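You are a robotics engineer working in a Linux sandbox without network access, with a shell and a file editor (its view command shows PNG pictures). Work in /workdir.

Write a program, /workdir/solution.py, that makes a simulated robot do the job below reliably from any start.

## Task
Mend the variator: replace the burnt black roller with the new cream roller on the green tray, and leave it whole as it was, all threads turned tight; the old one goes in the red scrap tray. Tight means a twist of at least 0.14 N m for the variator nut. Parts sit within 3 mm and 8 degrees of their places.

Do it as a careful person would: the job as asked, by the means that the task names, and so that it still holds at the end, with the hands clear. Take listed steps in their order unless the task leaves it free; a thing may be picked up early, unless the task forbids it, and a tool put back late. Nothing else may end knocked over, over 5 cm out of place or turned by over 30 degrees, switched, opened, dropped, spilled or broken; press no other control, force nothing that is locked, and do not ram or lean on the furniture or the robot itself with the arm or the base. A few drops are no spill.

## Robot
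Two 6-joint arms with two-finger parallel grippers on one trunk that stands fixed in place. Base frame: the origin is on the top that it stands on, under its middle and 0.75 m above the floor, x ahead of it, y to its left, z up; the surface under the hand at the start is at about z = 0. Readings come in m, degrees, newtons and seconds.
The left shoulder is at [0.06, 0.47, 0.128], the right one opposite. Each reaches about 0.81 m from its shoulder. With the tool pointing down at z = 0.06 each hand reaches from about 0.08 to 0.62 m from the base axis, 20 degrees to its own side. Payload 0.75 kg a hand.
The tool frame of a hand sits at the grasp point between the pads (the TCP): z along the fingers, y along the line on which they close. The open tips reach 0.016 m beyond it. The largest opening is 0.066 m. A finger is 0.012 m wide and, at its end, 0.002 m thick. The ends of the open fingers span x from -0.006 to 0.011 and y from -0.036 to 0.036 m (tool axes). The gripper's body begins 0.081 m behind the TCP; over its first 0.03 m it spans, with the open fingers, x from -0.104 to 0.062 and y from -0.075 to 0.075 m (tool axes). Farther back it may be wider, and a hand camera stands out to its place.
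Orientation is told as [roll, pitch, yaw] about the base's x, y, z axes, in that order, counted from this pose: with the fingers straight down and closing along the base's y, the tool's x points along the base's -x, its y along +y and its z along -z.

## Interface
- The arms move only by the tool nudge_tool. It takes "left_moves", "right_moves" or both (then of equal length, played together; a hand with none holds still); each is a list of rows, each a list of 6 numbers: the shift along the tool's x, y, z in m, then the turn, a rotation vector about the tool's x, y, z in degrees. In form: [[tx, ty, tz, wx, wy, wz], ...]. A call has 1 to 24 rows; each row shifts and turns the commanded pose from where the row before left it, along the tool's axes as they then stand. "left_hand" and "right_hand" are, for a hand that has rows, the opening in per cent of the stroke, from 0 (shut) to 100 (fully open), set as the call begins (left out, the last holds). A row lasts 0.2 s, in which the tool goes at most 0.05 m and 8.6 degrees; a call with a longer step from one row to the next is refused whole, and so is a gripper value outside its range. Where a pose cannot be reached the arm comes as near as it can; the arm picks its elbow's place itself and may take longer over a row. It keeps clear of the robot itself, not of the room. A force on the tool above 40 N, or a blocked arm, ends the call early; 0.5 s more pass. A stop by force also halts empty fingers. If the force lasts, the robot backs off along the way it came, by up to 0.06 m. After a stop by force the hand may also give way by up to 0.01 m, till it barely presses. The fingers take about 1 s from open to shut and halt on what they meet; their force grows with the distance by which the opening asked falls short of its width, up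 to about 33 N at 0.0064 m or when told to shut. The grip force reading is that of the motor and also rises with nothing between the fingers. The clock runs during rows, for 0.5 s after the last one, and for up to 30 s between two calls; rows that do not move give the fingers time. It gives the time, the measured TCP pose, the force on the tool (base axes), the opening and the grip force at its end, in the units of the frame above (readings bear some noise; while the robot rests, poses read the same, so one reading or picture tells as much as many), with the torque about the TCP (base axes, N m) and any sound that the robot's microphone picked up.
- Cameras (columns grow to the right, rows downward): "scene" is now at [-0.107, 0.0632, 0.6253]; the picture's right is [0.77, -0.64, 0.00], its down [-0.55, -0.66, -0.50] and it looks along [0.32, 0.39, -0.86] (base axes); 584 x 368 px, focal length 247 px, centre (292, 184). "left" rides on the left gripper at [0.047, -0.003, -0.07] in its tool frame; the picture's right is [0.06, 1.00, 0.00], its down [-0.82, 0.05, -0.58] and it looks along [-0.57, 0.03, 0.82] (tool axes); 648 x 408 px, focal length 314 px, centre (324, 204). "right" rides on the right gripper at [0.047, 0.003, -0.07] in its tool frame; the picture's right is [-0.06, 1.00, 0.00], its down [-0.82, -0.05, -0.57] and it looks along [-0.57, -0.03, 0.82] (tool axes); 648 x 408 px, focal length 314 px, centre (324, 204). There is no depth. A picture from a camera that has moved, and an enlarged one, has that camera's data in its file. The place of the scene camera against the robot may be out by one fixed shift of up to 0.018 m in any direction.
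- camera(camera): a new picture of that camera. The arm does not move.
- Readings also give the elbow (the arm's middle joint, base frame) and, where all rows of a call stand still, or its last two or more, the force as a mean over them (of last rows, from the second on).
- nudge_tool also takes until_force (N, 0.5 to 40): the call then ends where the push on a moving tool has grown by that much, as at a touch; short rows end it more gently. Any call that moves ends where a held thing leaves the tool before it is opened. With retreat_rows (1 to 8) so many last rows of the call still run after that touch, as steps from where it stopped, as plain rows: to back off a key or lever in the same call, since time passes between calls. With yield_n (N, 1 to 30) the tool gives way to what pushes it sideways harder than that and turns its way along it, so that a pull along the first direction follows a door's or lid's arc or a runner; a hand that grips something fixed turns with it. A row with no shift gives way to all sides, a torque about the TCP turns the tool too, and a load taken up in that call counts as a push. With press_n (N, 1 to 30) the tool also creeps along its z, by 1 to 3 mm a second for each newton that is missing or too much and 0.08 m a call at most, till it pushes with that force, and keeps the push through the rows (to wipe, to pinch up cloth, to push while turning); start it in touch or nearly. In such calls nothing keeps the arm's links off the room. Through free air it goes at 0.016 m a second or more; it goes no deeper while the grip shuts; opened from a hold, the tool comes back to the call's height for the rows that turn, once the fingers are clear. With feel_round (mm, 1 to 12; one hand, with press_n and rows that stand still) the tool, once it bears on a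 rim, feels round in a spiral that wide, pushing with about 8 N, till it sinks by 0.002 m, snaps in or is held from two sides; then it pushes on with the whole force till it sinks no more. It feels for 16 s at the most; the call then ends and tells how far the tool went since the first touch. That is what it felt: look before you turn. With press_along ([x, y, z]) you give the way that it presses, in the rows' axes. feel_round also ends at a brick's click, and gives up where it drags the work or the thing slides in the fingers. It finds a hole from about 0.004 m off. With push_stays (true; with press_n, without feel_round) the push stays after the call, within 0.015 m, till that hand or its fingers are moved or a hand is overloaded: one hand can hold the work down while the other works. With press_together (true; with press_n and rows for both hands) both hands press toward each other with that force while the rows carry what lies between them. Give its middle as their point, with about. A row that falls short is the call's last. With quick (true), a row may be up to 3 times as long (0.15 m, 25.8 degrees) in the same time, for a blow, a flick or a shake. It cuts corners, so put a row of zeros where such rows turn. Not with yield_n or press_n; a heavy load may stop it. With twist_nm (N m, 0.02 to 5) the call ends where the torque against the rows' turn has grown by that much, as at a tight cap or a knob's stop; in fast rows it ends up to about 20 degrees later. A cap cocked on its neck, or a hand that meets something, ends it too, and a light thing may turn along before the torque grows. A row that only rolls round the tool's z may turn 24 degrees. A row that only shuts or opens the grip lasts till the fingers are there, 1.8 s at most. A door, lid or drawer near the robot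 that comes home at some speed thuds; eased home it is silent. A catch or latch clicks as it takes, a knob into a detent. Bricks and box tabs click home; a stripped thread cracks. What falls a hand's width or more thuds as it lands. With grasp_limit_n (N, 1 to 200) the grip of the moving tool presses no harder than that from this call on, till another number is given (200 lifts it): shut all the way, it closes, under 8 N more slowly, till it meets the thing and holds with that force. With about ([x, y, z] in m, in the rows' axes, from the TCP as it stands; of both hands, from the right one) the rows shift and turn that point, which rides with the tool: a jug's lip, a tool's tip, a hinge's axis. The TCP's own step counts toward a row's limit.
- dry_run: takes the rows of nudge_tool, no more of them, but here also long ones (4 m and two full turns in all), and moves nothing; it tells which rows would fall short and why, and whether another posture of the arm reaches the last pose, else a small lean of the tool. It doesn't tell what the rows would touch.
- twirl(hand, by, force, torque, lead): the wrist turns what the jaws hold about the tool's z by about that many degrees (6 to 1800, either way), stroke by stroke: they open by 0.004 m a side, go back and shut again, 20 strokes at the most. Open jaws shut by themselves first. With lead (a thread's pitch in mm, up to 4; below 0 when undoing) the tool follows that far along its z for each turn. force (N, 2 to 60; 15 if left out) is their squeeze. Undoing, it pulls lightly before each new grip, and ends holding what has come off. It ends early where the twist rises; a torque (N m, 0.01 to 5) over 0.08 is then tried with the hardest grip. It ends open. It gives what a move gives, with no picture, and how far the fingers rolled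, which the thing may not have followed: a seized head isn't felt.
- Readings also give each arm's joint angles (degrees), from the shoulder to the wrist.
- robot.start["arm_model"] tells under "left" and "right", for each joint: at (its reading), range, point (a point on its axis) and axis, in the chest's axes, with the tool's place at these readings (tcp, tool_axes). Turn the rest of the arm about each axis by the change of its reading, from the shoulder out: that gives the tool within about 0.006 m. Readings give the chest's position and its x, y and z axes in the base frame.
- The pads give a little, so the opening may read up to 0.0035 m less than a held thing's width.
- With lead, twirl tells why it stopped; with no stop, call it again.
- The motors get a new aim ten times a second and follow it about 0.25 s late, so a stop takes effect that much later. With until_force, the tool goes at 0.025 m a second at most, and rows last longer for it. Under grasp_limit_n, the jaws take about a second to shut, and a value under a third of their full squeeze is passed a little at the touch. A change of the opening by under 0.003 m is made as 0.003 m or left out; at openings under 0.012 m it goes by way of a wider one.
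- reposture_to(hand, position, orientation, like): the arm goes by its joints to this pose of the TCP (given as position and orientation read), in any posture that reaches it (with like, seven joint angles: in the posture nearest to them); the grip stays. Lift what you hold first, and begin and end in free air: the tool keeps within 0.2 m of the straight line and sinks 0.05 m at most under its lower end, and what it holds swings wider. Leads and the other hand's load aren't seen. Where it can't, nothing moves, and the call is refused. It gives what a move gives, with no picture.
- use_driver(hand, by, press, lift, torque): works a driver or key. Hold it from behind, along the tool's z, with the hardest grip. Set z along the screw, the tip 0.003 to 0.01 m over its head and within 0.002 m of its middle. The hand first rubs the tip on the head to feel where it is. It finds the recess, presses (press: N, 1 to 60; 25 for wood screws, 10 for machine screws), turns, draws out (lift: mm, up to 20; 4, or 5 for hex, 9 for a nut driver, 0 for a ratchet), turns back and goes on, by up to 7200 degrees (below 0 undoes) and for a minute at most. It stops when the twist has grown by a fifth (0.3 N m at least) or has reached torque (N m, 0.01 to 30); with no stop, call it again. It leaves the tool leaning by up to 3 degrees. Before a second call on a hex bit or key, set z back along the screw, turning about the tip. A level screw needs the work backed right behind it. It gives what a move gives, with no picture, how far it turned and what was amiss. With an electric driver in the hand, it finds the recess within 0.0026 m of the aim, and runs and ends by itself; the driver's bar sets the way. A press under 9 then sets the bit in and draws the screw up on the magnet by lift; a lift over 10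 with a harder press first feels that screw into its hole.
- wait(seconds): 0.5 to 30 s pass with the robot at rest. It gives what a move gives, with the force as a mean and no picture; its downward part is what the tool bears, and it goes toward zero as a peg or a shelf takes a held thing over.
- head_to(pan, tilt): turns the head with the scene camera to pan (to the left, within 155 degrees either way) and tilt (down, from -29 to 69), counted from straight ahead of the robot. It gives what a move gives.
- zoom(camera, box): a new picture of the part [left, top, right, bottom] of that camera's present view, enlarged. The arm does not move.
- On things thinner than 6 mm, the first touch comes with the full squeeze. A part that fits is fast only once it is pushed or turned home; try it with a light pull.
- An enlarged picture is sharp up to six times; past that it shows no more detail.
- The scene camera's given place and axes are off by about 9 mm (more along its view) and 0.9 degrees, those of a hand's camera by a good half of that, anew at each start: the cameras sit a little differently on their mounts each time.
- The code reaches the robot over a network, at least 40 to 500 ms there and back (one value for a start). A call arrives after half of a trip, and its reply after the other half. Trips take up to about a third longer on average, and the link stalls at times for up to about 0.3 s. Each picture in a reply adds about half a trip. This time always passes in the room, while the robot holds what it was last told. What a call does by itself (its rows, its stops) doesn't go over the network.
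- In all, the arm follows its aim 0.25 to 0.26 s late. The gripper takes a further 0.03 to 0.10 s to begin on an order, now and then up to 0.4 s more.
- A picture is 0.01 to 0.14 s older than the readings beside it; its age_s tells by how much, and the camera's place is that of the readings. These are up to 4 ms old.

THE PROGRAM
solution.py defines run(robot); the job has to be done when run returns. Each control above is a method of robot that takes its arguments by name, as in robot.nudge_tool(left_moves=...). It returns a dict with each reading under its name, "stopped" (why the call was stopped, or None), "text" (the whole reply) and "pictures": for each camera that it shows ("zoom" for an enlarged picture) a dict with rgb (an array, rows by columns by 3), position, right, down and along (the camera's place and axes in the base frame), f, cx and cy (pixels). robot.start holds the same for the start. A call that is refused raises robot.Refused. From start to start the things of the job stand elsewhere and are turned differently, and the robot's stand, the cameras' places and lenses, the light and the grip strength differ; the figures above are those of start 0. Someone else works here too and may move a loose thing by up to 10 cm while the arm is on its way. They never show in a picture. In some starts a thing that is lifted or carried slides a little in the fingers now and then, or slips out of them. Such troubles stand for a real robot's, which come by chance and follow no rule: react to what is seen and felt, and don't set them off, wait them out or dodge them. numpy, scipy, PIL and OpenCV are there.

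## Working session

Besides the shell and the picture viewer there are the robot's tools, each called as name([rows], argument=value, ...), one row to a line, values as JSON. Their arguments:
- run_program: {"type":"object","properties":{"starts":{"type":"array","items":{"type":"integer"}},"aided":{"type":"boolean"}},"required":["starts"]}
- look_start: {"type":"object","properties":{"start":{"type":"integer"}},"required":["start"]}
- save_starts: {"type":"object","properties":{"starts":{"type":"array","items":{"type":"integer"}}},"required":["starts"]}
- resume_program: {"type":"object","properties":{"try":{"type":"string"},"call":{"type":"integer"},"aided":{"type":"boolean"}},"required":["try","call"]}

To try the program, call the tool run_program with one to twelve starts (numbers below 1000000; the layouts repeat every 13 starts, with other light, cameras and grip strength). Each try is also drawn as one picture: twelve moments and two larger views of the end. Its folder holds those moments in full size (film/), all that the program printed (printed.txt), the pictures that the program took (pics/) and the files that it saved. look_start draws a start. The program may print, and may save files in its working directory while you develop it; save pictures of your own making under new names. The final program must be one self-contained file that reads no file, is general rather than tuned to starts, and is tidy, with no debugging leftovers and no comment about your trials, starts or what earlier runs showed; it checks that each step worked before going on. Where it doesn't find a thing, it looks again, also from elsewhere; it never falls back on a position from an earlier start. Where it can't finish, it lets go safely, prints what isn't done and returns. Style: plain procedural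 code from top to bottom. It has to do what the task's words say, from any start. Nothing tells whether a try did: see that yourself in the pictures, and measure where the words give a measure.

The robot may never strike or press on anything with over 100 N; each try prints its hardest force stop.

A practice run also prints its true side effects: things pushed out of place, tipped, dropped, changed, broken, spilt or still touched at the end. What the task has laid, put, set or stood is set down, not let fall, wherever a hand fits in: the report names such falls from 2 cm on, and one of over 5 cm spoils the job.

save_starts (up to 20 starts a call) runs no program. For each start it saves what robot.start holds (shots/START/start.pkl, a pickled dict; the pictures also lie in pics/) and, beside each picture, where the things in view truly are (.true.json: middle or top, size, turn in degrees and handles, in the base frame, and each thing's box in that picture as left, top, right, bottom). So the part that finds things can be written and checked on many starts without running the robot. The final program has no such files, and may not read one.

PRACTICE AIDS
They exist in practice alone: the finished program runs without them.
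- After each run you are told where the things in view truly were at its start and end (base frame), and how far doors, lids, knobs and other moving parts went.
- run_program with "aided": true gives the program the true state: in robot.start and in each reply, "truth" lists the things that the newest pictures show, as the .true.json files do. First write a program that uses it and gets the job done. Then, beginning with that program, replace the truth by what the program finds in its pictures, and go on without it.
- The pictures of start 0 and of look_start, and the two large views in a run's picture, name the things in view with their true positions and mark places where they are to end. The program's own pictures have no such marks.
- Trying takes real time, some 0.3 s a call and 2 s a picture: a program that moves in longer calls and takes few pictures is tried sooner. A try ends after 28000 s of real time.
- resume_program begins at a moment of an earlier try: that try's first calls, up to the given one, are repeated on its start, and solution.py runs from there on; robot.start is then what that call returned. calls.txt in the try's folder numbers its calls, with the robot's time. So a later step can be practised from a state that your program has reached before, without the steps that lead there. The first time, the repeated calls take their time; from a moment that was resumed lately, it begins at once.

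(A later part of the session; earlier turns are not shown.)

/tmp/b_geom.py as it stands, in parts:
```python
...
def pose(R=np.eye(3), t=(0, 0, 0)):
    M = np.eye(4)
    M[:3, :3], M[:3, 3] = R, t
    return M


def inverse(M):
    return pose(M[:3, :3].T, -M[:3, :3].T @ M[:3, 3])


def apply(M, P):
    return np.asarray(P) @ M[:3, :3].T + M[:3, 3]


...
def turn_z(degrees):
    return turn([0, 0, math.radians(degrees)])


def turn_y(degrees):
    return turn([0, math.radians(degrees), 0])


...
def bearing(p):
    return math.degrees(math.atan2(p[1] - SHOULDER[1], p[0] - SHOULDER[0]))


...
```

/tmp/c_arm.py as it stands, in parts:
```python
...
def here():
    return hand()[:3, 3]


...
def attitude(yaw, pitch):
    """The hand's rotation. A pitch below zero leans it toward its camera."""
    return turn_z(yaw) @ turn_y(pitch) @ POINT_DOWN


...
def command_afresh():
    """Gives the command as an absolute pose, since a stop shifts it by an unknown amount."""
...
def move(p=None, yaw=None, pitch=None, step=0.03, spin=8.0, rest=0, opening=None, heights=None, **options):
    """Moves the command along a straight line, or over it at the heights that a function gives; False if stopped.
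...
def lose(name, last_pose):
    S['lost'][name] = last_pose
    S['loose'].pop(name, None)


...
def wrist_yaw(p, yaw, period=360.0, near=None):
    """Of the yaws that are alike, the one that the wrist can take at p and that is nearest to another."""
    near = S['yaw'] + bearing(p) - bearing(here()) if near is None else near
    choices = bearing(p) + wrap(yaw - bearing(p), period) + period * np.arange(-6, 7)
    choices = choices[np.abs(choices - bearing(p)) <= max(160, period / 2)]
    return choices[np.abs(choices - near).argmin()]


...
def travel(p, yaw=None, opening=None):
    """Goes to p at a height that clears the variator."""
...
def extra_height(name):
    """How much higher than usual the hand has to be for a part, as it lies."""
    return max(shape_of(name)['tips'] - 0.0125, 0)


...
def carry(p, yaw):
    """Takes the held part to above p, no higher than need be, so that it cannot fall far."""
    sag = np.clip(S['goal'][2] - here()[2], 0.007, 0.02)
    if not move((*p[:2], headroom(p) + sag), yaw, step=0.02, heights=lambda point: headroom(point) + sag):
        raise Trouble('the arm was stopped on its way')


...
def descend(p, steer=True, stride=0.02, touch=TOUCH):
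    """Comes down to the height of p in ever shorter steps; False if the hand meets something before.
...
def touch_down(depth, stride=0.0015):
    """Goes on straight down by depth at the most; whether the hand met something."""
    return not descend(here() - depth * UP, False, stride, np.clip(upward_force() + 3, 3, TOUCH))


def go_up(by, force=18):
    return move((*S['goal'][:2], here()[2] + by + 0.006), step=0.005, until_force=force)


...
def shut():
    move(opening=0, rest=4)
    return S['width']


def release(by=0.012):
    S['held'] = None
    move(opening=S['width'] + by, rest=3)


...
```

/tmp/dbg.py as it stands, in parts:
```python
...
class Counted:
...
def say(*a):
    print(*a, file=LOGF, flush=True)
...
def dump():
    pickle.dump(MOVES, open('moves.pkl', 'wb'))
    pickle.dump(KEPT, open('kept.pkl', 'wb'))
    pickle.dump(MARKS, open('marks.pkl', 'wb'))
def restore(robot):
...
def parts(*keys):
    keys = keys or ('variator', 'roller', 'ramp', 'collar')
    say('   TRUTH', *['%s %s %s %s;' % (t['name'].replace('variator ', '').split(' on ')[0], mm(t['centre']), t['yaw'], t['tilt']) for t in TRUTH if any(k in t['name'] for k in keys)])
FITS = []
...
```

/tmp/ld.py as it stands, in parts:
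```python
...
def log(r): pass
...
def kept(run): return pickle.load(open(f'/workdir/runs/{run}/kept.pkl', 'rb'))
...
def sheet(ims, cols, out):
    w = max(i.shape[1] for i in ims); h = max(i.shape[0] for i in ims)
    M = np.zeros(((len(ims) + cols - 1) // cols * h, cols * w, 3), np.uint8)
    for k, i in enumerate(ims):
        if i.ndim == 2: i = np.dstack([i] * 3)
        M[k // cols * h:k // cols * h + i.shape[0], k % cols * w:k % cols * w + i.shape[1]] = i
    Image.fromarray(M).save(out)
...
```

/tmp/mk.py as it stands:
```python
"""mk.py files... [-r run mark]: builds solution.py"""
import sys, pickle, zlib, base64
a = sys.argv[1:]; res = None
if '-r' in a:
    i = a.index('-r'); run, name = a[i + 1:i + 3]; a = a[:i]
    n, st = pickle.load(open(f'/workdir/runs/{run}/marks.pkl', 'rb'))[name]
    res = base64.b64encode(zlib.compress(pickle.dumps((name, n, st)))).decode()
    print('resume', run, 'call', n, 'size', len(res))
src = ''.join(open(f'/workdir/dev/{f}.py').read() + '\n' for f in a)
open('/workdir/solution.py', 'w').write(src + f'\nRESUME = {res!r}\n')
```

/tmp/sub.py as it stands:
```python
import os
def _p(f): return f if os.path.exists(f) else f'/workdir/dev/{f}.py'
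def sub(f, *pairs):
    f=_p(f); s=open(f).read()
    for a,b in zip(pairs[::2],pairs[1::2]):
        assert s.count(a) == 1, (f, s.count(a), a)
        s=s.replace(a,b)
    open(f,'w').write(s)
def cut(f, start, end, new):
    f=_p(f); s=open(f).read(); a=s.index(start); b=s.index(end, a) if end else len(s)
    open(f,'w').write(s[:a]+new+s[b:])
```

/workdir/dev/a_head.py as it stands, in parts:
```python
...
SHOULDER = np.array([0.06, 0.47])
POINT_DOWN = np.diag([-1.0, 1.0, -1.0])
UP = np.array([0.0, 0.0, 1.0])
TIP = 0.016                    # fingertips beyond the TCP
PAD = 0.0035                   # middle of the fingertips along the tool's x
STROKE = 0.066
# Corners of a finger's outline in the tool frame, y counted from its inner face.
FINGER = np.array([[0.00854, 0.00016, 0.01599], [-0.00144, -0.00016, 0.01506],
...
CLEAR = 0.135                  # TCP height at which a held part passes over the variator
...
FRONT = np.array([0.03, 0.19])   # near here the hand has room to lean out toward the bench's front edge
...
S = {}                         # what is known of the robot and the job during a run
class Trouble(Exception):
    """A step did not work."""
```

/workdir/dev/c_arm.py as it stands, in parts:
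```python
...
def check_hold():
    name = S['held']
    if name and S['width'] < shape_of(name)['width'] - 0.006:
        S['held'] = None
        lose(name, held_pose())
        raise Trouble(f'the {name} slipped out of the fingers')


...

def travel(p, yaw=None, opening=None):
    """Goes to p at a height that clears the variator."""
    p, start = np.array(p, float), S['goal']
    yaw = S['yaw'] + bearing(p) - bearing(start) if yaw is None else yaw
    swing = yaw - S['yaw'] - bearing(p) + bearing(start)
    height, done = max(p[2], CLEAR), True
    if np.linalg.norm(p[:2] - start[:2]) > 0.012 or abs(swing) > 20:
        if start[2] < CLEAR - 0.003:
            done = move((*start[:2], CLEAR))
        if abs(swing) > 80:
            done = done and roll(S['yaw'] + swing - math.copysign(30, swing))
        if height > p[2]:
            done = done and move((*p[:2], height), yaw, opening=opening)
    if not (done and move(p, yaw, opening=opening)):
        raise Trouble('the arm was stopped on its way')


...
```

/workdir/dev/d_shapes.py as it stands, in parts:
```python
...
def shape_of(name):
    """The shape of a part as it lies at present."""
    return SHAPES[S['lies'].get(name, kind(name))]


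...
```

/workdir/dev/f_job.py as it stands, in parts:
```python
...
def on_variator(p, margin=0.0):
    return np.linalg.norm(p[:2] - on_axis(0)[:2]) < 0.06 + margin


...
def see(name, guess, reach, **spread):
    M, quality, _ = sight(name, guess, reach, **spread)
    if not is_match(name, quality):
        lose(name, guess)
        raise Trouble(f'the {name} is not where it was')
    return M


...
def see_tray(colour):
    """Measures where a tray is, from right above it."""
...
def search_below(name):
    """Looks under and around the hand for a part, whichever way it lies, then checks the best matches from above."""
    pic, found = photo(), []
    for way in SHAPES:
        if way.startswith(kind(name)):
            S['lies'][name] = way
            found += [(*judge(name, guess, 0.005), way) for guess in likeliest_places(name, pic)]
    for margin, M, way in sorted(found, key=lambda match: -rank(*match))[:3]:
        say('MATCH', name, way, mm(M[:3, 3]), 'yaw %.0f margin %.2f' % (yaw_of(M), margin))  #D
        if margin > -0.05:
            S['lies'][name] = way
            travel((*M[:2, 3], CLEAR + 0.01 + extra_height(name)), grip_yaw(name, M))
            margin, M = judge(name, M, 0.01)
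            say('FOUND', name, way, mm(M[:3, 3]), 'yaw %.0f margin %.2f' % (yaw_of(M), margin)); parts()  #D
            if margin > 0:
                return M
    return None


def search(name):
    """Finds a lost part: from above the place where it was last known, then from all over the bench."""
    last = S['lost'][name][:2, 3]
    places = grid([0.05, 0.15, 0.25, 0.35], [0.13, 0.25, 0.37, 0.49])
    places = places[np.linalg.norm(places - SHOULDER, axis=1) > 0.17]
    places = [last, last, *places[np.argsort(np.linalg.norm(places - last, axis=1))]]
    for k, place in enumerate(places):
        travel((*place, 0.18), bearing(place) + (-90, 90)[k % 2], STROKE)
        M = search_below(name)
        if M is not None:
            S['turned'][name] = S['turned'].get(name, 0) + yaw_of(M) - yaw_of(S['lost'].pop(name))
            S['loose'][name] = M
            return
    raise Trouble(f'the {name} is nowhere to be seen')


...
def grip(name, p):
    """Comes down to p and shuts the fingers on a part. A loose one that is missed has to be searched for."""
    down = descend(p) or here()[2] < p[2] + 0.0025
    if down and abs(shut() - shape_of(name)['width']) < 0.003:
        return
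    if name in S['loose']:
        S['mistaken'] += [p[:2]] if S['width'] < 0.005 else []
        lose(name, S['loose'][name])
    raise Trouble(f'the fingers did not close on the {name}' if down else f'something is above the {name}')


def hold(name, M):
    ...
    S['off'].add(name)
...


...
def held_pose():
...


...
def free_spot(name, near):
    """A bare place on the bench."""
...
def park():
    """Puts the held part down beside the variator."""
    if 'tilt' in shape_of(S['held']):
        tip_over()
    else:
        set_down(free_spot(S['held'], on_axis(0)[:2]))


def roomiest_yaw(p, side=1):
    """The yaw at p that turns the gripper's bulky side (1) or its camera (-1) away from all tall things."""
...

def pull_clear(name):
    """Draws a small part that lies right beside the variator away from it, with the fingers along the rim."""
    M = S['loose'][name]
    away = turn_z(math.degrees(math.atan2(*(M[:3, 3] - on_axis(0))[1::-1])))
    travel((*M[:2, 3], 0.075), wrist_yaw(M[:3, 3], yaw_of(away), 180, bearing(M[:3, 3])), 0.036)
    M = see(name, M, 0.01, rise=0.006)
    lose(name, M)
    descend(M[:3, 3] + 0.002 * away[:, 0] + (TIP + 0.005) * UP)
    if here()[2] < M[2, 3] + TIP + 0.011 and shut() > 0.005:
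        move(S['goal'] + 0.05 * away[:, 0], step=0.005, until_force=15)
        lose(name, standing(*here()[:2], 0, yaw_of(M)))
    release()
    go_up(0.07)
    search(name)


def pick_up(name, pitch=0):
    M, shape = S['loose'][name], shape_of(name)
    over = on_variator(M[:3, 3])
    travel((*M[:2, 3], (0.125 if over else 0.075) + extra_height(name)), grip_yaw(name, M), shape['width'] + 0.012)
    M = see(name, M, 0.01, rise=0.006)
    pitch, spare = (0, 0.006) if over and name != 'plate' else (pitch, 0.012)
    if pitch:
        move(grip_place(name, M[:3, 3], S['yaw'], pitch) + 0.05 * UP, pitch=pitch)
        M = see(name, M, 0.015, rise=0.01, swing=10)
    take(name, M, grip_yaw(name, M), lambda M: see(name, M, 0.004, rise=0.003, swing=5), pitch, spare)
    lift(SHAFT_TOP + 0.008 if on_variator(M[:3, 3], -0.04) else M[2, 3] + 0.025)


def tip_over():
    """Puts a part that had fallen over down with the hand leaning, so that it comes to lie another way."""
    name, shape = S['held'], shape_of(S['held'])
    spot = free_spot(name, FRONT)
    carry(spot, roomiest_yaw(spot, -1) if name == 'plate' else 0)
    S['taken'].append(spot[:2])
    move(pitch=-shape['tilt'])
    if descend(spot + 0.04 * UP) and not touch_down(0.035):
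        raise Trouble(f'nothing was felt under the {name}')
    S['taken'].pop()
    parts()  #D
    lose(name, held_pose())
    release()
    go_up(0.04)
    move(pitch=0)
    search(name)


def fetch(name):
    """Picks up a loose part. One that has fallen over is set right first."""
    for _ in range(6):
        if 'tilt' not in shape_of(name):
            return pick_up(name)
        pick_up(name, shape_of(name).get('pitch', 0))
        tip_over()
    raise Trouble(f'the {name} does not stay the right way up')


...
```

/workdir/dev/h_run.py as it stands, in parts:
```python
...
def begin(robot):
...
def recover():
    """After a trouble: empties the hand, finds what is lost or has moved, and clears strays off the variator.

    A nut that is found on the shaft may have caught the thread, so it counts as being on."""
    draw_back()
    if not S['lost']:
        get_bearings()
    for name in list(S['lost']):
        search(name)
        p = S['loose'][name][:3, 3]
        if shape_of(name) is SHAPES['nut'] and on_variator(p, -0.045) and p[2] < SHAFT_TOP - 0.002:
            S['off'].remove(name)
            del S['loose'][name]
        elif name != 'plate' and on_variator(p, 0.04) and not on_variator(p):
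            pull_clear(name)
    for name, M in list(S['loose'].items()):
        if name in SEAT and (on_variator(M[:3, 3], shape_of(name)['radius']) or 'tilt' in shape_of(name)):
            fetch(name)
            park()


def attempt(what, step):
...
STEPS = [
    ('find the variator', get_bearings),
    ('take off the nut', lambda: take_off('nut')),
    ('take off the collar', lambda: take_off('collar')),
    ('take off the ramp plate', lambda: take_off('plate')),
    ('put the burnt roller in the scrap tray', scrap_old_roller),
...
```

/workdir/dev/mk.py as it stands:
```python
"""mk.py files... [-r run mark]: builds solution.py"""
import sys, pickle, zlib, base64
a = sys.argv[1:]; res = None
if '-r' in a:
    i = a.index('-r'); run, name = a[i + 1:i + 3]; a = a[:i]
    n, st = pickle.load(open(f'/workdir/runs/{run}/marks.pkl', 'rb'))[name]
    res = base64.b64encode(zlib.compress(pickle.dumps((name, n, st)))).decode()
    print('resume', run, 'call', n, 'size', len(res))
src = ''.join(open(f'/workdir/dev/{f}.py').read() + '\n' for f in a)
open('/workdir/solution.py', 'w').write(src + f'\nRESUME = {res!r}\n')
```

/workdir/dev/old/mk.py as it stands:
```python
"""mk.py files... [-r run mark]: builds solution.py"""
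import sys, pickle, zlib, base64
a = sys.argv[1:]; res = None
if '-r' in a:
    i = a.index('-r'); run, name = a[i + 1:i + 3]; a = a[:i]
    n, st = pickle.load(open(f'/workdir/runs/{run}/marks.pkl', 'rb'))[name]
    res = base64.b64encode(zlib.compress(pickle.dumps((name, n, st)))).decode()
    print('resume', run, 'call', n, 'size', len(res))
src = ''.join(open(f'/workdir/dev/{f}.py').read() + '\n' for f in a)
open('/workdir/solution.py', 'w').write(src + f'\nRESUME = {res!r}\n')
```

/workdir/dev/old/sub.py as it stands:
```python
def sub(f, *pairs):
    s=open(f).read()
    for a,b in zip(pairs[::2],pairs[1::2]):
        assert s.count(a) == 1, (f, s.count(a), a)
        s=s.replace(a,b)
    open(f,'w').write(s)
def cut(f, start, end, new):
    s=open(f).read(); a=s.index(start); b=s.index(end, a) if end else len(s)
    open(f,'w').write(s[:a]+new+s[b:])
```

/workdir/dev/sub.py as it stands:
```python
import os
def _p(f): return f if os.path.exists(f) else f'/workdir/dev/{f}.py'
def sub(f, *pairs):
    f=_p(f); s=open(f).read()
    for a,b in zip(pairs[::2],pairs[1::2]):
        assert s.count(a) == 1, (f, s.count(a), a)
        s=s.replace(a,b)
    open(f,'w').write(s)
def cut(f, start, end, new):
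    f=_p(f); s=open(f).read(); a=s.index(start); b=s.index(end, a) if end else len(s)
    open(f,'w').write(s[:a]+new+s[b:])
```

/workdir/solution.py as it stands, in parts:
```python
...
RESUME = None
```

```bash
cd /workdir && cat dev/tro.py; python dev/tro.py 060_start129 060_start127 060_start126 | cut -c1-230
```

```text
import sys,re,glob
for d in sorted(sum((glob.glob(f'/workdir/runs/{a}*') for a in sys.argv[1:]),[])):
    try: L=open(d+'/log.txt').read().split('\n')
    except FileNotFoundError: continue
    prev=None; print('==',d.split('/')[-1], 'GAVE UP' if 'GAVE UP' in L else 'CRASH' if any('Traceback' in l for l in L) else '')
    last=''
    for a,b in zip(L,L[1:]):
        if a.startswith('  #'): last=a
        if a.startswith('DROP'): print('  ',a)
        if a.startswith('TROUBLE'):
            k='ramp plate' if 'plate' in a else 'nut' if 'nut' in a else 'burnt black roller' if 'old' in a or 'burnt' in a else 'collar' if 'collar' in a else 'cream roller'
            o=(a[8:], re.findall(k+r' (\[[^;]*);',b)[-1:])
            if o!=prev: print('  ',*o, 'hand', re.findall(r'at (\[[^]]*\])',last))
            prev=o
== 060_start126 GAVE UP
   DROP nut [19.2, 3.2, 110.9]
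   drop nut 0 the nut slipped out of the fingers ['[327.0, 333.0, 59.0] -113.0 180'] hand ['[307.9, 331.8, 130.9]']
   DROP nut [-25.0, -12.8, 106.0]
   drop nut 1 the nut slipped out of the fingers ['[259.0, 304.0, 59.0] 128.0 0'] hand ['[264.0, 315.1, 126.9]']
   DROP nut [-19.0, -19.1, 106.4]
   drop nut 2 the nut slipped out of the fingers ['[262.0, 305.0, 59.0] 32.0 0'] hand ['[270.2, 308.7, 126.7]']
   DROP nut [-5.8, -24.6, 104.0]
   drop nut 3 the nut slipped out of the fingers ['[274.0, 297.0, 64.0] -98.0 29'] hand ['[283.0, 303.6, 126.6]']
   DROP collar [-6.8, 9.5, 111.9]
   drop collar 0 the collar slipped out of the fingers ['[224.0, 404.0, 5.0] -24.0 0'] hand ['[285.0, 338.7, 130.3]']
   DROP collar [-3.5, 4.4, 111.6]
   drop collar 1 the collar slipped out of the fingers ['[217.0, 397.0, 5.0] -128.0 0'] hand ['[284.2, 329.3, 130.5]']
   DROP collar [0.8, -8.9, 112.2]
   drop collar 2 the collar slipped out of the fingers ['[297.0, 191.0, 5.0] 123.0 180'] hand ['[292.0, 322.0, 130.7]']
   drop collar 3 something is above the collar ['[297.0, 191.0, 5.0] 123.0 180'] hand ['[305.2, 194.0, 31.6]']
== 060_start127 GAVE UP
   DROP nut [2.3, 6.5, 109.2]
   drop nut 0 the nut slipped out of the fingers ['[194.0, 488.0, 12.0] -64.0 102'] hand ['[182.5, 323.0, 129.5]']
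   drop nut 0 it found no way there; nothing moved ['[194.0, 488.0, 12.0] -64.0 102'] hand ['[192.0, 487.0, 74.9]']
== 060_start129 GAVE UP
   take off the nut the nut slipped out of the fingers ['[176.0, 326.0, 59.0] -89.0 180'] hand ['[193.2, 309.0, 117.7]']
   DROP nut [-1.4, -10.9, 116.0]
   drop nut 0 the nut slipped out of the fingers ['[198.0, 271.0, 59.0] -108.0 180'] hand ['[195.0, 295.3, 134.7]']
   drop nut 0 the nut is not where it was ['[129.0, 253.0, 7.0] -8.0 180'] hand ['[50.8, 186.7, 31.8]']
   DROP nut [10.9, 7.8, 113.7]
   drop nut 1 the nut slipped out of the fingers ['[285.0, 361.0, 7.0] -7.0 0'] hand ['[207.6, 315.2, 133.0]']
   DROP nut [-1.9, -5.5, 109.7]
   drop nut 2 the nut slipped out of the fingers ['[185.0, 279.0, 59.0] -110.0 180'] hand ['[195.1, 300.0, 131.3]']
   DROP nut [2.2, -8.9, 114.5]
   drop nut 3 the nut slipped out of the fingers ['[195.0, 287.0, 64.0] -174.0 102'] hand ['[198.5, 297.0, 134.5]']
   DROP collar [-3.0, 4.9, 111.8]
   drop collar 0 the collar slipped out of the fingers ['[157.0, 401.0, 5.0] 26.0 0'] hand ['[197.5, 310.6, 131.1]']
   drop collar 0 it found no way there; nothing moved ['[157.0, 401.0, 5.0] 26.0 0'] hand ['[148.1, 391.1, 98.6]']
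   drop collar 1 the arm was stopped on its way ['[157.0, 401.0, 5.0] 26.0 0'] hand ['[148.7, 391.7, 100.3]']
```

```bash
cd /workdir && dev/L 060_start127 330 | grep -v -E '^(CAND|PIC)' | awk '/FOUND/{c++} c>=1' | head -24 | cut -c1-420; echo; dev/L 060_start129 400 | grep -v -E '^(CAND|PIC)' | awk '/DROP collar/{c++} c>=1' | grep -v '^FIT' | head -60 | cut -c1-420
```

```text
FOUND nut nut on its side [58.9,310.4,1.1] y92 margin -0.31
TRUTH pulley [180.0,317.0,45.0] -77.0 0; cream roller [208.0,111.0,14.0] -165.0 90; ramp plate [180.0,317.0,57.0] -77.0 0; spacer collar [180.0,317.0,69.0] -77.0 0; nut [194.0,488.0,12.0] -64.0 102;
MATCH nut nut on its side [72.0,315.8,-8.7] y90 margin 0.04
#155 t=241.7 at [50.9,320.0,143.8] sl [-0.1,-0.8,1.2] y41.5/-0.6 l0.6 F [-0.5,-2.2,0.4] Tz -0.05 w 0.0659 0.0
#156 t=243.4 at [72.4,319.1,142.6] sl [-0.4,-3.3,2.4] y79.5/-0.8 l0.8 F [-0.4,2.0,0.4] Tz -0.02 w 0.0659 0.0
FIT nut [82.6,312.7,-12.8] off [10.6,-3.0,-4.1] y94.9 l1.2 q 0.14
FOUND nut nut on its side [82.6,312.5,-12.8] y95 margin -0.29
TRUTH pulley [180.0,317.0,45.0] -77.0 0; cream roller [208.0,111.0,14.0] -165.0 90; ramp plate [180.0,317.0,57.0] -77.0 0; spacer collar [180.0,317.0,69.0] -77.0 0; nut [194.0,488.0,12.0] -64.0 102;
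MATCH nut nut [183.7,321.1,77.4] y-4 margin -0.19
#158 t=245.9 at [180.0,326.0,176.0] sl [2.6,-2.9,4.0] y39.8/0.2 l0.5 F [-1.2,1.8,-2.1] Tz 0.01 w 0.0659 0.1
FIT nut [176.8,314.2,76.2] off [0.9,1.3,-5.3] y10.4 l1.0 q 0.48
FIT nut [303.5,282.9,-0.8] off [-0.5,0.9,-0.8] y30.0 l0.3 q 0.17
FIT nut [299.7,342.0,2.1] off [5.7,0.0,2.1] y20.0 l0.8 q 0.09
FIT nut [110.8,344.0,0.5] off [-1.2,-0.0,0.5] y0.0 l0.2 q 0.12
FIT nut [258.7,314.6,9.1] off [-3.3,0.6,9.1] y0.0 l0.4 q 0.14
FIT nut [269.6,354.2,-1.0] off [-0.4,0.2,-1.0] y-0.0 l0.3 q 0.06
FIT nut [168.9,437.6,0.9] off [0.9,-0.4,0.9] y-1.2 l2.1 q 0.13
FIT nut [302.2,281.2,-2.6] off [2.2,1.2,-2.6] y-118.1 l0.7 q 0.22
FIT nut [133.6,379.9,-6.2] off [1.6,-4.1,-6.2] y-48.5 l3.4 q 0.33
FIT nut [263.4,303.3,8.8] off [-2.6,-0.7,8.8] y-89.9 l0.1 q 0.25
FIT nut [261.8,316.5,5.3] off [3.8,2.5,5.3] y94.4 l1.9 q 0.27
FIT nut [168.7,438.1,-5.2] off [-1.3,4.1,-5.2] y-5.6 l3.3 q 0.17
FIT nut [179.7,319.1,51.9] off [-0.1,2.2,-4.1] y-169.5 l4.9 q 0.39
FIT nut [263.1,324.3,0.2] off [1.1,0.3,0.2] y177.1 l3.3 q 0.18

DROP collar [-3.0,4.9,111.8]
TRUTH pulley [204.0,314.0,45.0] -43.0 0; cream roller [219.0,117.0,14.0] -151.0 90; ramp plate [204.0,315.0,57.0] -43.0 0; spacer collar [157.0,401.0,5.0] 26.0 0; nut [157.0,197.0,7.0] -105.0 0;
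TROUBLE drop collar 0 the collar slipped out of the fingers
TRUTH pulley [204.0,314.0,45.0] -43.0 0; cream roller [219.0,117.0,14.0] -151.0 90; ramp plate [204.0,315.0,57.0] -43.0 0; spacer collar [157.0,401.0,5.0] 26.0 0; nut [157.0,197.0,7.0] -105.0 0;
MARK drop collar 0!0 1256
#1257 t=1423.5 at [199.6,310.1,131.7] sl [1.1,-3.4,3.3] y-10.3/-0.2 l0.9 F [-0.1,0.6,-1.1] Tz -0.02 w 0.008 0.0
#1258 t=1424.5 at [199.2,310.2,134.3] sl [1.5,-3.5,6.7] y-10.3/-0.2 l1.1 F [-0.1,-0.2,-3.0] Tz 0.04 w 0.008 0.1
#1259 t=1426.3 at [199.0,309.1,135.7] sl [1.7,-2.4,5.3] y-109.3/0.4 l1.1 F [0.4,0.0,-1.1] Tz -0.01 w 0.008 0.0
#1260 t=1427.7 at [193.9,314.0,172.8] sl [1.4,-2.7,7.2] y-139.6/0.4 l1.4 F [0.2,0.0,-1.9] Tz 0.03 w 0.0656 0.2
MATCH collar collar [146.0,389.8,0.9] y-0 margin 0.25
#1274 t=1443.7 at [194.6,312.8,175.7] sl [0.7,-1.5,4.3] y-79.6/-0.5 l0.9 F [0.3,-1.6,-1.1] Tz 0.02 w 0.0656 0.1
#1275 t=1445.2 at [147.8,387.6,145.7] sl [-1.8,2.2,-0.7] y-43.0/-0.2 l0.0 F [0.9,-0.7,0.9] Tz 0.01 w 0.0656 0.0
FOUND collar collar [148.9,390.8,0.7] y-0 margin 0.29
TRUTH pulley [204.0,314.0,45.0] -43.0 0; cream roller [219.0,117.0,14.0] -151.0 90; ramp plate [204.0,315.0,57.0] -43.0 0; spacer collar [157.0,401.0,5.0] 26.0 0; nut [157.0,197.0,7.0] -105.0 0;
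#1277 t=1446.7 at [148.1,391.1,98.6] sl [-2.1,-1.3,46.4] y-43.0/-11.5 l0.0 F [-0.9,-1.3,1.8] Tz 0.02 w 0.0355 0.0 left hand out of reach,approached as far as the arm can: row 3 (row 3: the arm would meet the robot's body; short by 0.023 m and 6.0 degrees)
TROUBLE drop collar 0 it found no way there; nothing moved
TRUTH pulley [204.0,314.0,45.0] -43.0 0; cream roller [219.0,117.0,14.0] -151.0 90; ramp plate [204.0,315.0,57.0] -43.0 0; spacer collar [157.0,401.0,5.0] 26.0 0; nut [157.0,197.0,7.0] -105.0 0;
MARK drop collar 0!1 1280
#1281 t=1448.7 at [148.2,391.4,97.8] sl [-0.1,-0.3,0.8] y-54.5/0.0 l0.2 F [0.0,0.9,2.4] Tz -0.01 w 0.0435 0.1
#1282 t=1451.1 at [145.9,391.9,135.8] sl [2.2,-0.8,5.2] y-54.5/0.0 l1.1 F [0.3,-0.4,-2.3] Tz 0.01 w 0.0435 0.1
#1283 t=1453.3 at [336.3,390.4,270.5] sl [2.4,1.5,5.1] y-0.0/-0.7 l0.8 F [-3.2,-0.1,-1.9] Tz -0.02 w 0.0435 0.1
TRAY green 0.69 [222.0,124.0,4.0]
TRAY red 0.67 [374.0,160.0,4.0]
STAND 0.13 [205.0,322.0,0.0]
#1285 t=1455.6 at [337.3,391.0,270.7] sl [1.4,0.9,4.9] y-90.3/0.1 l0.9 F [-2.5,1.7,-2.2] Tz -0.02 w 0.0435 0.1
#1286 t=1457.6 at [240.5,340.5,187.3] sl [-0.4,1.3,2.7] y-140.1/0.3 l1.1 F [2.4,-1.1,1.1] Tz -0.01 w 0.0656 0.1
#1288 t=1459.4 at [196.9,305.7,135.1] sl [2.2,0.3,-0.1] y-154.4/0.1 l0.3 F [1.0,-0.4,1.5] Tz 0.04 w 0.0656 0.0
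#1289 t=1460.2 at [196.7,305.8,134.7] sl [2.4,0.2,0.3] y-154.4/-0.0 l0.3 F [0.5,0.4,2.2] Tz -0.06 w 0.0656 0.1
AFRESH
MARK drop collar 1 1291
AFRESH
#1293 t=1463.8 at [199.0,307.1,133.0] sl [0.1,-1.1,1.9] y-79.7/-0.7 l0.4 F [-0.1,-0.9,1.1] Tz -0.03 w 0.0656 0.1
#1294 t=1465.6 at [149.4,389.3,134.9] sl [-0.5,1.5,0.1] y-41.7/-0.4 l0.1 F [0.7,-0.9,1.4] Tz 0.02 w 0.0365 0.0
#1295 t=1466.6 at [148.8,391.3,100.8] sl [0.1,-0.5,34.2] y-41.7/0.0 l0.3 F [-0.3,0.9,2.0] Tz -0.04 w 0.0365 0.0 left hand out of reach,approached as far as the arm can: row 2 (row 2: the arm would meet the robot's body; short by 0.026 m and 0.0 degrees)
AFRESH
#1296 t=1467.4 at [148.7,391.7,100.3] sl [0.1,-0.4,0.5] y-41.7/-0.1 l0.3 F [0.1,-1.0,1.6] Tz 0.0 w 0.0365 0.1
TROUBLE drop collar 1 the arm was stopped on its way
TRUTH pulley [204.0,314.0,45.0] -43.0 0; cream roller [238.0,325.0,40.0] 17.0 90; cream roller [178.0,339.0,40.0] 136.0 90; cream roller [169.0,304.0,40.0] -163.0 90; cream roller [219.0,117.0,14.0] -151.0 90; ramp plate [204.0,315.0,57.0] -43.0 0; spacer collar [157.0,401.0,5.0] 26.0 0; nut [157.0,197.0,7.0] -105.0 0;
MARK drop collar 1!0 1298
#1299 t=1469.3 at [148.4,391.9,99.6] sl [0.4,-0.6,1.2] y-41.7/-0.1 l0.3 F [1.7,-1.7,1.0] Tz 0.0 w 0.0445 0.0
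#1300 t=1471.7 at [146.2,393.4,135.7] sl [2.6,-2.1,5.3] y-41.7/-0.4 l0.8 F [-0.1,-0.9,-1.9] Tz 0.0 w 0.0445 0.1
#1301 t=1474.0 at [334.3,390.6,271.4] sl [4.4,1.3,4.2] y-0.0/-0.1 l0.6 F [-2.5,0.9,-2.2] Tz -0.02 w 0.0445 0.1
TRAY green 0.70 [222.0,124.0,4.0]
TRAY red 0.67 [374.0,158.0,4.0]
STAND 0.13 [205.0,322.0,0.0]
#1303 t=1476.2 at [336.1,391.2,271.8] sl [2.6,0.7,3.8] y-90.4/0.2 l1.0 F [-1.6,-0.3,-0.7] Tz 0.0 w 0.0445 0.1
#1304 t=1478.2 at [238.9,342.2,187.3] sl [0.2,-0.1,2.7] y-140.3/0.4 l1.0 F [2.3,-2.4,1.0] Tz 0.02 w 0.0656 0.0
#1306 t=1479.8 at [199.8,309.2,135.8] sl [-0.6,-3.2,-0.8] y-154.4/0.3 l0.3 F [0.4,-0.6,0.5] Tz -0.02 w 0.0656 0.1
AFRESH
#1309 t=1482.6 at [198.5,307.5,133.3] sl [0.7,-1.5,2.0] y-79.7/-0.2 l0.5 F [-0.4,1.2,-0.5] Tz -0.01 w 0.0656 0.1
#1310 t=1484.2 at [150.4,389.8,135.2] sl [-1.5,1.0,-0.2] y-41.7/-0.5 l0.4 F [1.7,-2.1,1.1] Tz 0.02 w 0.0365 0.0
#1311 t=1485.2 at [148.9,391.8,101.5] sl [-0.0,-1.0,33.5] y-41.7/-0.0 l0.1 F [-0.6,-0.3,2.8] Tz -0.04 w 0.0365 0.0 left hand out of reach,approached as far as the arm can: row 2 (row 2: the arm would meet the robot's body; short by 0.025 m and 0.0 degrees)
AFRESH
#1312 t=1486.0 at [148.8,392.2,101.1] sl [0.1,-0.4,0.4] y-41.7/0.0 l0.0 F [0.6,-1.3,1.6] Tz 0.01 w 0.0365 0.1
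TROUBLE drop collar 1 the arm was stopped on its way
TRUTH pulley [204.0,314.0,45.0] -43.0 0; cream roller [238.0,325.0,40.0] 17.0 90; cream roller [219.0,117.0,14.0] -151.0 90; ramp plate [204.0,315.0,57.0] -43.0 0; spacer collar [157.0,401.0,5.0] 26.0 0; nut [157.0,197.0,7.0] -105.0 0;
MARK drop collar 1!1 1314
#1315 t=1487.9 at [148.7,392.4,100.7] sl [0.2,-0.6,0.8] y-41.7/0.0 l0.2 F [0.3,0.3,1.4] Tz -0.05 w 0.0445 0.0
#1316 t=1490.0 at [146.5,393.9,135.7] sl [2.4,-2.1,5.3] y-41.7/-0.0 l1.1 F [0.3,-0.6,-2.2] Tz -0.01 w 0.0445 0.2
#1317 t=1492.2 at [336.9,391.7,270.2] sl [1.8,0.2,5.4] y-0.0/-0.2 l0.8 F [-2.7,0.6,-2.9] Tz -0.02 w 0.0445 0.0
```

```bash
cd /workdir && dev/L 060_start126 300 | grep -v -E '^(CAND|PIC)' | awk '/MARK drop collar 3/{c++} c>=1' | head -22 | cut -c1-300; python - <<'E'
exec(open('/workdir/dev/ld.py').read())
import re
L=open('/workdir/runs/060_start126/log.txt').read().split('\n')
i=[k for k,l in enumerate(L) if l.startswith('TROUBLE drop collar 3')][0]
ps=[int(re.findall(r'PIC (\d+)',l)[0]) for l in L[i-30:i+5] if 'PIC' in l]
K=kept('060_start126'); ims=[K[p]['rgb'] for p in ps[-4:]]
K=kept('060_start127'); ims+=[K[-1]['rgb'],K[-2]['rgb']]
sheet(ims,2,'/tmp/s.png')
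E
```

```text
MARK drop collar 3 769
AFRESH
#771 t=1250.9 at [302.8,196.2,73.9] sl [0.8,-0.1,1.1] y-48.4/-0.2 l0.3 F [1.1,0.0,0.7] Tz 0.06 w 0.0369 0.0
FIT collar [303.0,196.0,-0.2] off [-0.6,-0.1,-0.6] y0.0 l0.3 q 0.87
#773 t=1253.3 at [305.0,194.0,35.9] sl [0.3,-0.6,0.9] y-48.4/0.0 l0.2 F [0.6,-0.6,1.7] Tz 0.0 w 0.0369 0.1
FIT collar [302.6,196.0,-0.2] off [-0.4,-0.0,-0.1] y0.0 l0.4 q 0.82
#775 t=1255.5 at [305.2,194.0,31.6] sl [0.0,-1.0,-3.3] y-48.4/0.5 l0.1 F [-2.0,2.0,10.3] Tz 0.14 w 0.0369 0.6
TROUBLE drop collar 3 something is above the collar
TRUTH pulley [283.0,322.0,45.0] -55.0 0; cream roller [231.0,112.0,14.0] -166.0 90; ramp plate [283.0,322.0,57.0] -54.0 0; spacer collar [297.0,191.0,5.0] 123.0 180; nut [193.0,235.0,7.0] 37.0 0;
MARK drop collar 3!0 777
#778 t=1258.8 at [303.3,190.5,31.5] sl [1.9,2.5,-3.2] y-48.4/-0.0 l0.3 F [-1.4,-0.7,13.2] Tz 0.08 w 0.045 0.0
#779 t=1264.3 at [303.1,196.5,127.6] sl [2.1,-3.5,13.4] y-48.4/0.1 l2.0 F [-0.8,0.1,-3.0] Tz -0.02 w 0.045 0.0
#780 t=1266.2 at [303.0,195.8,130.1] sl [2.2,-2.8,10.9] y-108.5/0.5 l2.0 F [-0.8,-0.3,-1.0] Tz 0.02 w 0.045 0.0
#781 t=1267.9 at [302.0,196.9,167.3] sl [1.6,-0.8,12.7] y-138.4/0.2 l2.1 F [0.9,-0.6,-1.6] Tz -0.01 w 0.066 0.1
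FIT collar [304.1,195.8,0.2] off [0.1,-1.1,0.2] y-0.0 l0.7 q 0.86
FIT collar [226.3,111.6,-7.7] off [-1.7,-5.3,-7.7] y0.0 l0.6 q 0.22
FIT collar [328.2,133.9,6.9] off [0.2,3.0,6.9] y-0.0 l1.9 q 0.21
FIT collar [304.8,196.4,-4.2] off [0.8,-0.5,-4.2] y43.7 l10.7 q 0.63
FIT collar [226.5,113.1,-6.4] off [-3.5,-5.8,-6.4] y57.9 l9.4 q 0.31
FIT collar [189.0,136.1,4.6] off [3.0,1.2,4.6] y145.1 l1.9 q 0.25
FIT collar [303.7,194.4,-14.2] off [-0.3,-2.5,-14.2] y8.5 l4.0 q 0.58
FIT collar [232.7,122.8,-4.0] off [0.7,1.9,-4.0] y49.4 l11.3 q 0.37
```

View /tmp/s.png

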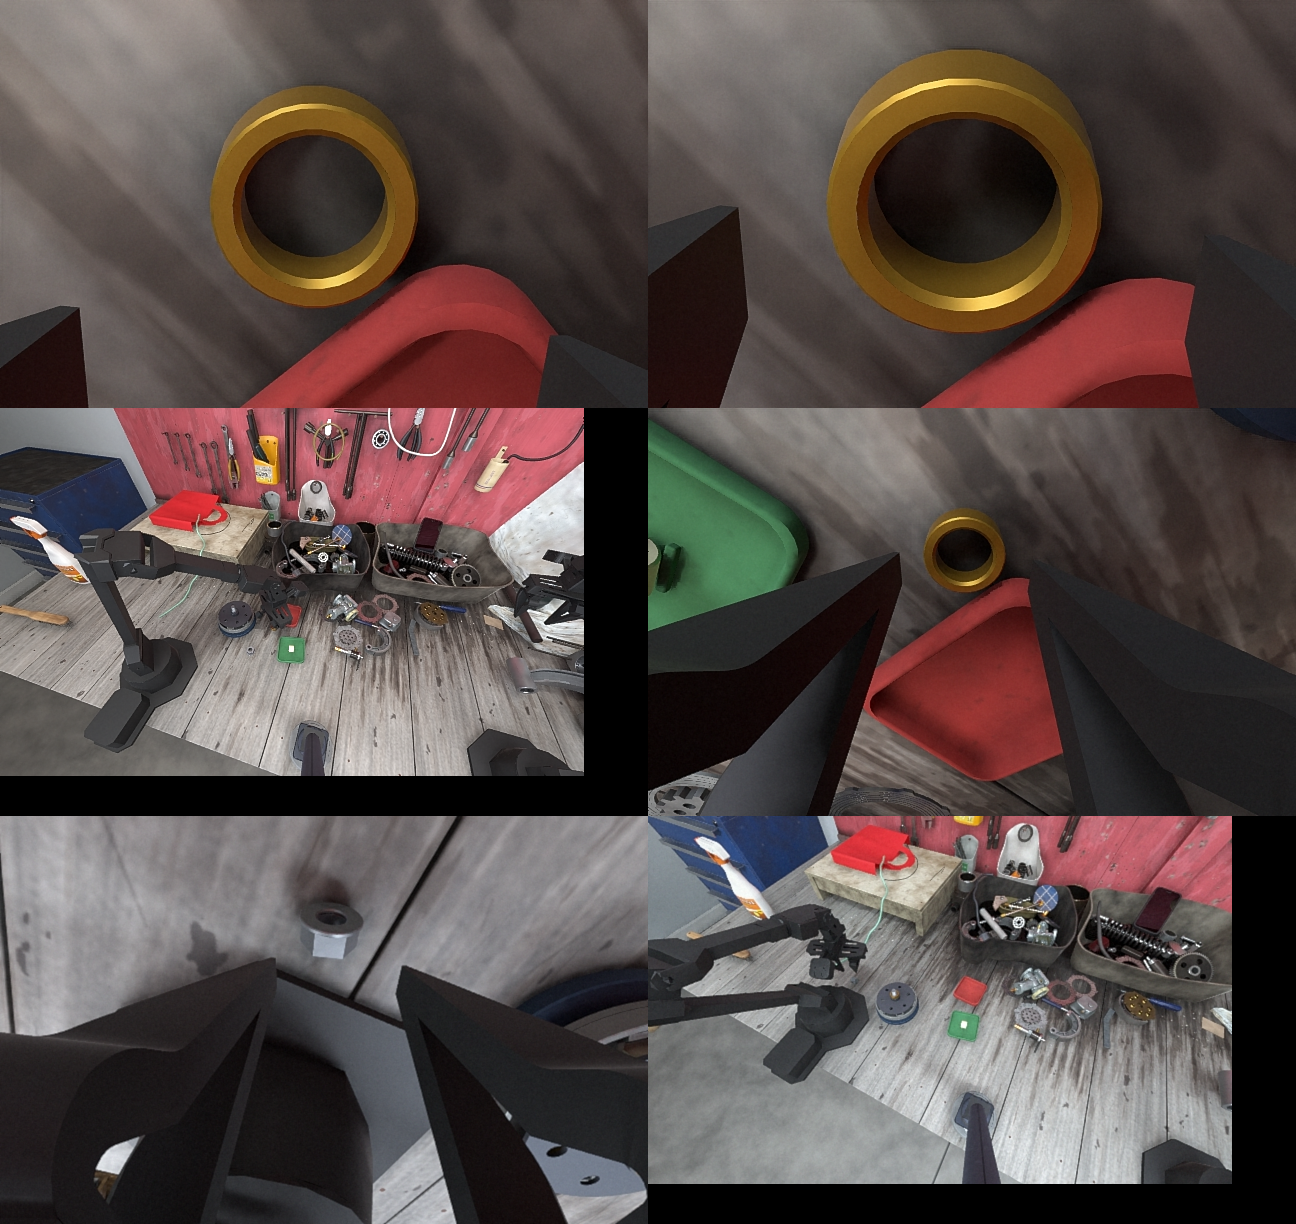

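```bash
cd /workdir && cat > dev/x13.py <<'E'
def run(robot):
    begin(robot)
    b = -40
    def at(r, z): return np.array([*(SHOULDER + r * turn_z(b)[:2, 0]), z])
    for dy in (0, 45, 90, 180 - 20):
        travel(at(0.22, 0.2), b + dy)
        for lean in (0, 10, 20, 30, 40):
            out = []
            for r in (0.11, 0.12, 0.13, 0.14, 0.15, 0.16, 0.17, 0.18, 0.19):
                R = turn_z(b) @ turn_y(lean) @ turn_z(dy) @ POINT_DOWN
                rows, a = [], S['aim']
                for P in (pose(R, at(0.22, 0.2)), pose(R, at(0.22, 0.004) - TIP * R[:, 2]), pose(R, at(r, 0.004) - TIP * R[:, 2])):
                    step = inverse(a) @ P; a = P
                    rows.append([*step[:3, 3].tolist(), *Rotation.from_matrix(step[:3, :3]).as_rotvec(True).tolist()])
                t = robot.dry_run(left_moves=rows)['text']
                import re
                m = re.findall(r'short by ([\d.]+) m and ([\d.]+)', t)
                out.append('%s' % ('/'.join(m[-1]) if m else 'ok' if 'short' not in t else t[:60]))
                if not m and r > 0.1 and out[-1] == 'ok': break
            print(dy, lean, 'first ok %.2f' % r, out)
    print(t)
E
python dev/mk.py a_head b_geom c_arm d_shapes e_find f_job h_run dbg x13
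```

```text
(no output)
```

run_program(starts=[130], aided=true)

```text
start 130: the program ran to its end; ended at 26 s after 83 calls; force stops 0; side effects: none; picture: runs/061_start130/film.png
truly, at the start (base frame, m): variator pulley on its stand middle [0.315, 0.287, 0.045], turned -69.0 degrees; cream roller middle [0.209, 0.096, 0.014], turned -172.0 degrees; ramp plate middle [0.315, 0.287, 0.057], turned -69.0 degrees; variator nut middle [0.315, 0.287, 0.08], turned -69.0 degrees; scrap top [0.326, 0.139, 0.004], turned -93.0 degrees; clutch pressure plate middle [0.49, -0.328, 0.017], turned -80.0 degrees; cardboard scrap middle [0.53, -0.541, 0.001], turned -90.0 degrees; blue flat screwdriver middle [0.545, -0.361, 0.009], turned 93.0 degrees; worn brake shoe middle [0.475, -0.31, 0.013], turned 38.0 degrees; emery stick middle [0.394, -0.27, 0.003], turned 8.0 degrees; gear lever middle [0.629, -0.365, 0.026], turned -88.0 degrees; primary gear middle [0.666, -0.446, 0.059], turned -12.0 degrees; starter motor middle [0.661, -0.363, 0.036], turned -117.0 degrees; clutch plate middle [0.618, -0.29, 0.039], turned -72.0 degrees; float bowl middle [0.425, -0.187, 0.018], turned -120.0 degrees; finned cylinder middle [0.688, -0.445, 0.022], turned 105.0 degrees
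truly, at the end (base frame, m): variator pulley on its stand middle [0.315, 0.287, 0.045], turned -69.0 degrees; cream roller middle [0.209, 0.096, 0.014], turned -172.0 degrees; ramp plate middle [0.315, 0.287, 0.057], turned -69.0 degrees; variator nut middle [0.315, 0.287, 0.08], turned -69.0 degrees; scrap top [0.326, 0.139, 0.004], turned -93.0 degrees; clutch pressure plate middle [0.49, -0.328, 0.017], turned -80.0 degrees; cardboard scrap middle [0.53, -0.541, 0.001], turned -90.0 degrees; blue flat screwdriver middle [0.545, -0.361, 0.009], turned 93.0 degrees; worn brake shoe middle [0.475, -0.31, 0.013], turned 38.0 degrees; emery stick middle [0.394, -0.27, 0.003], turned 8.0 degrees; red scrap tray middle [0.326, 0.139, 0.009], turned -93.0 degrees; green tray middle [0.209, 0.096, 0.006], turned -85.0 degrees; gear lever middle [0.629, -0.365, 0.026], turned -88.0 degrees; primary gear middle [0.666, -0.446, 0.059], turned -12.0 degrees; starter motor middle [0.661, -0.363, 0.036], turned -117.0 degrees; clutch plate middle [0.618, -0.29, 0.039], turned -72.0 degrees
0 0 first ok 0.14 ['0.024/0.0', '0.013/0.0', '0.004/0.0', 'ok']
0 10 first ok 0.12 ['0.012/0.0', 'ok']
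0 20 first ok 0.12 ['0.003/0.0', 'ok']
0 30 first ok 0.11 ['ok']
0 40 first ok 0.11 ['ok']
45 0 first ok 0.18 ['0.064/0.0', '0.056/0.0', '0.044/0.0', '0.034/0.0', '0.025/0.0', '0.015/0.0', '0.008/0.0', 'ok']
45 10 first ok 0.16 ['0.052/0.0', '0.042/0.0', '0.032/0.0', '0.022/0.0', '0.013/0.0', 'ok']
45 20 first ok 0.15 ['0.039/0.0', '0.028/0.0', '0.018/0.0', '0.009/0.0', 'ok']
45 30 first ok 0.14 ['0.03/0.0', '0.019/0.0', '0.009/0.0', 'ok']
45 40 first ok 0.14 ['0.024/0.0', '0.014/0.0', '0.006/0.0', 'ok']
90 0 first ok 0.18 ['0.066/0.0', '0.059/0.0', '0.046/0.0', '0.036/0.0', '0.026/0.0', '0.016/0.0', '0.009/0.0', 'ok']
90 10 first ok 0.16 ['0.053/0.0', '0.043/0.0', '0.032/0.0', '0.022/0.0', '0.013/0.0', 'ok']
90 20 first ok 0.15 ['0.041/0.0', '0.032/0.0', '0.021/0.0', '0.011/0.0', 'ok']
90 30 first ok 0.15 ['0.034/0.0', '0.024/0.0', '0.015/0.0', '0.004/0.0', 'ok']
90 40 first ok 0.14 ['0.03/0.0', '0.019/0.0', '0.01/0.0', 'ok']
160 0 first ok 0.16 ['0.044/0.0', '0.034/0.0', '0.024/0.0', '0.014/0.0', '0.004/0.0', 'ok']
160 10 first ok 0.13 ['0.022/0.0', '0.012/0.0', 'ok']
160 20 first ok 0.12 ['0.011/0.0', 'ok']
160 30 first ok 0.12 ['0.005/0.0', 'ok']
160 40 first ok 0.11 ['ok']
every row is in reach
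```

```bash
cd /workdir/dev && mkdir -p old/v60 && cp ?_*.py old/v60/ && python - <<'E'
exec(open('/workdir/dev/sub.py').read())
sub('a_head', '''POINT_DOWN =''', '''NEAR_FOOT = 0.18               # within this of the shoulder the hand cannot turn freely on the bench
POINT_DOWN =''')
sub('c_arm', '''    if name and S['width'] < shape_of(name)['width'] - 0.006:''', '''    if name and S['width'] < EMPTY:''',
'''def travel(p, yaw=None''', '''def off_foot(p):
    """The nearest place to p at which the hand can turn freely."""
    way = p[:2] - SHOULDER
    return SHOULDER + way * max(1.0, NEAR_FOOT / np.linalg.norm(way))


def travel(p, yaw=None''')
sub('a_head', '''STROKE = 0.066
''', '''STROKE, EMPTY = 0.066, 0.007   # the largest opening, and one that is too small for any part
''')
sub('f_job', '''travel((*M[:2, 3], CLEAR + 0.01 + extra_height(name))''', '''travel((*off_foot(M[:3, 3]), CLEAR + 0.01 + extra_height(name))''',
'''    last = S['lost'][name][:2, 3]''', '''    last = off_foot(S['lost'][name][:3, 3])''',
'''[p[:2]] if S['width'] < 0.005 else''', '''[p[:2]] if S['width'] < EMPTY else''',
'''        tip_over()
    else:''', '''        lay_down(shape_of(S['held'])['tilt'])
    else:''', '''        tip_over()
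    raise''', '''        park()
    raise''')
cut('f_job', 'def pull_clear', 'def pick_up', '')
cut('f_job', 'def tip_over', 'def fetch', '''def lay_down(tilt):
    """Puts the held part down with the hand leaning by tilt, and finds how it has come to lie."""
    name = S['held']
    spot = free_spot(name, FRONT)
    carry(spot, roomiest_yaw(spot, -1) if name == 'plate' else 0)
    S['taken'].append(spot[:2])
    move(pitch=-tilt)
    if descend(spot + 0.04 * UP) and not touch_down(0.035):
        raise Trouble(f'nothing was felt under the {name}')
    S['taken'].pop()
    parts()  #D
    lose(name, held_pose())
    release()
    go_up(0.04)
    move(pitch=0)
    search(name)


def way_clear(p):
    """The way to p from the arm's foot, the variator or a tray, if it is right beside one of them."""
    if np.linalg.norm(p[:2] - SHOULDER) < NEAR_FOOT:
        return bearing(p)
    for thing, half, gaps in (('variator', 0, (0.06, 0.1)), ('green', 0.04, (0.001, 0.03)), ('red', 0.04, (0.001, 0.03))):
        if half and np.linalg.norm(p - S[thing][:3, 3]) < 0.11:
            see_tray(thing)
        x, y, _ = p - apply(S[thing], np.clip(apply(inverse(S[thing]), p), -half, half))
        if gaps[0] < math.hypot(x, y) < gaps[1]:
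            return math.degrees(math.atan2(y, x))
    return None


def move_clear(name):
    """Takes a small part that is hemmed in to a bare place, whichever way it lies, with the fingers along the edge."""
    M = S['loose'][name]
    away = way_clear(M[:3, 3])
    if away is None:
        return
    yaw = wrist_yaw(M[:3, 3], away, 180, bearing(M[:3, 3]))
    pitch = np.interp(np.linalg.norm(M[:2, 3] - SHOULDER), [0.112, 0.136], [18, 0])
    offset = turn_z(away) @ (0.002, 0, 0.004) - attitude(yaw, pitch) @ (PAD, 0, TIP)
    travel((*M[:2, 3], CLEAR), yaw, 0.036)
    move(M[:3, 3] + offset + 0.05 * UP, pitch=pitch, step=0.01, until_force=12)
    M = see(name, M, 0.015, rise=0.008)
    descend(M[:3, 3] + offset)
    if here()[2] > M[2, 3] + offset[2] + 0.006 or shut() < EMPTY:
        lose(name, M)
        raise Trouble(f'the fingers do not get at the {name}')
    hold(name, M)
    go_up(CLEAR - here()[2])
    move(free_spot(name, FRONT) + CLEAR * UP, 0, 0)
    lay_down(0)


''')
sub('h_run', '''        elif name != 'plate' and on_variator(p, 0.04) and not on_variator(p):
            pull_clear(name)''', '''        elif name != 'plate' and not on_variator(p):
            move_clear(name)''')
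E
cd /workdir; python dev/mk.py a_head b_geom c_arm d_shapes e_find f_job h_run dbg z_dev x12 -r 060_start129 'drop collar 0!0'; grep -n 'tip_over\|pull_clear' dev/?_*.py; cat >> dev/x14.py <<'E'
# resume helper: finish after the recovery of the resumed step
STEPS[:] = [(n, (lambda n=n: (fetch(n.split()[1]), park()))) if n.startswith('drop') else (n, s) for n, s in STEPS]
_name = pickle.loads(zlib.decompress(base64.b64decode(RESUME)))[0].split('!')[0] if False else None
E
cat > dev/x14.py <<'E'
# resume helper: only the recovery of the resumed step, then a pick-up
def run(robot):
    robot = Counted(robot)
    try:
        name = restore(robot).split('!')[0]
        command_afresh()
        S['first'] = True
        ok = attempt(name, lambda: (S.pop('first', 0) and recover(), fetch(name.split()[1]), park()))
        print('DONE' if ok else 'GAVE UP')
    except Exception:
        say(traceback.format_exc()); print('FAILED', traceback.format_exc()[-300:])
    finally:
        dump(); pickle.dump(FITS, open('fits.pkl', 'wb'))
E
python dev/mk.py a_head b_geom c_arm d_shapes e_find f_job h_run dbg x14 -r 060_start127 'drop nut 0!0'
```

```text
resume 060_start129 call 1256 size 158596
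resume 060_start127 call 130 size 259024
```

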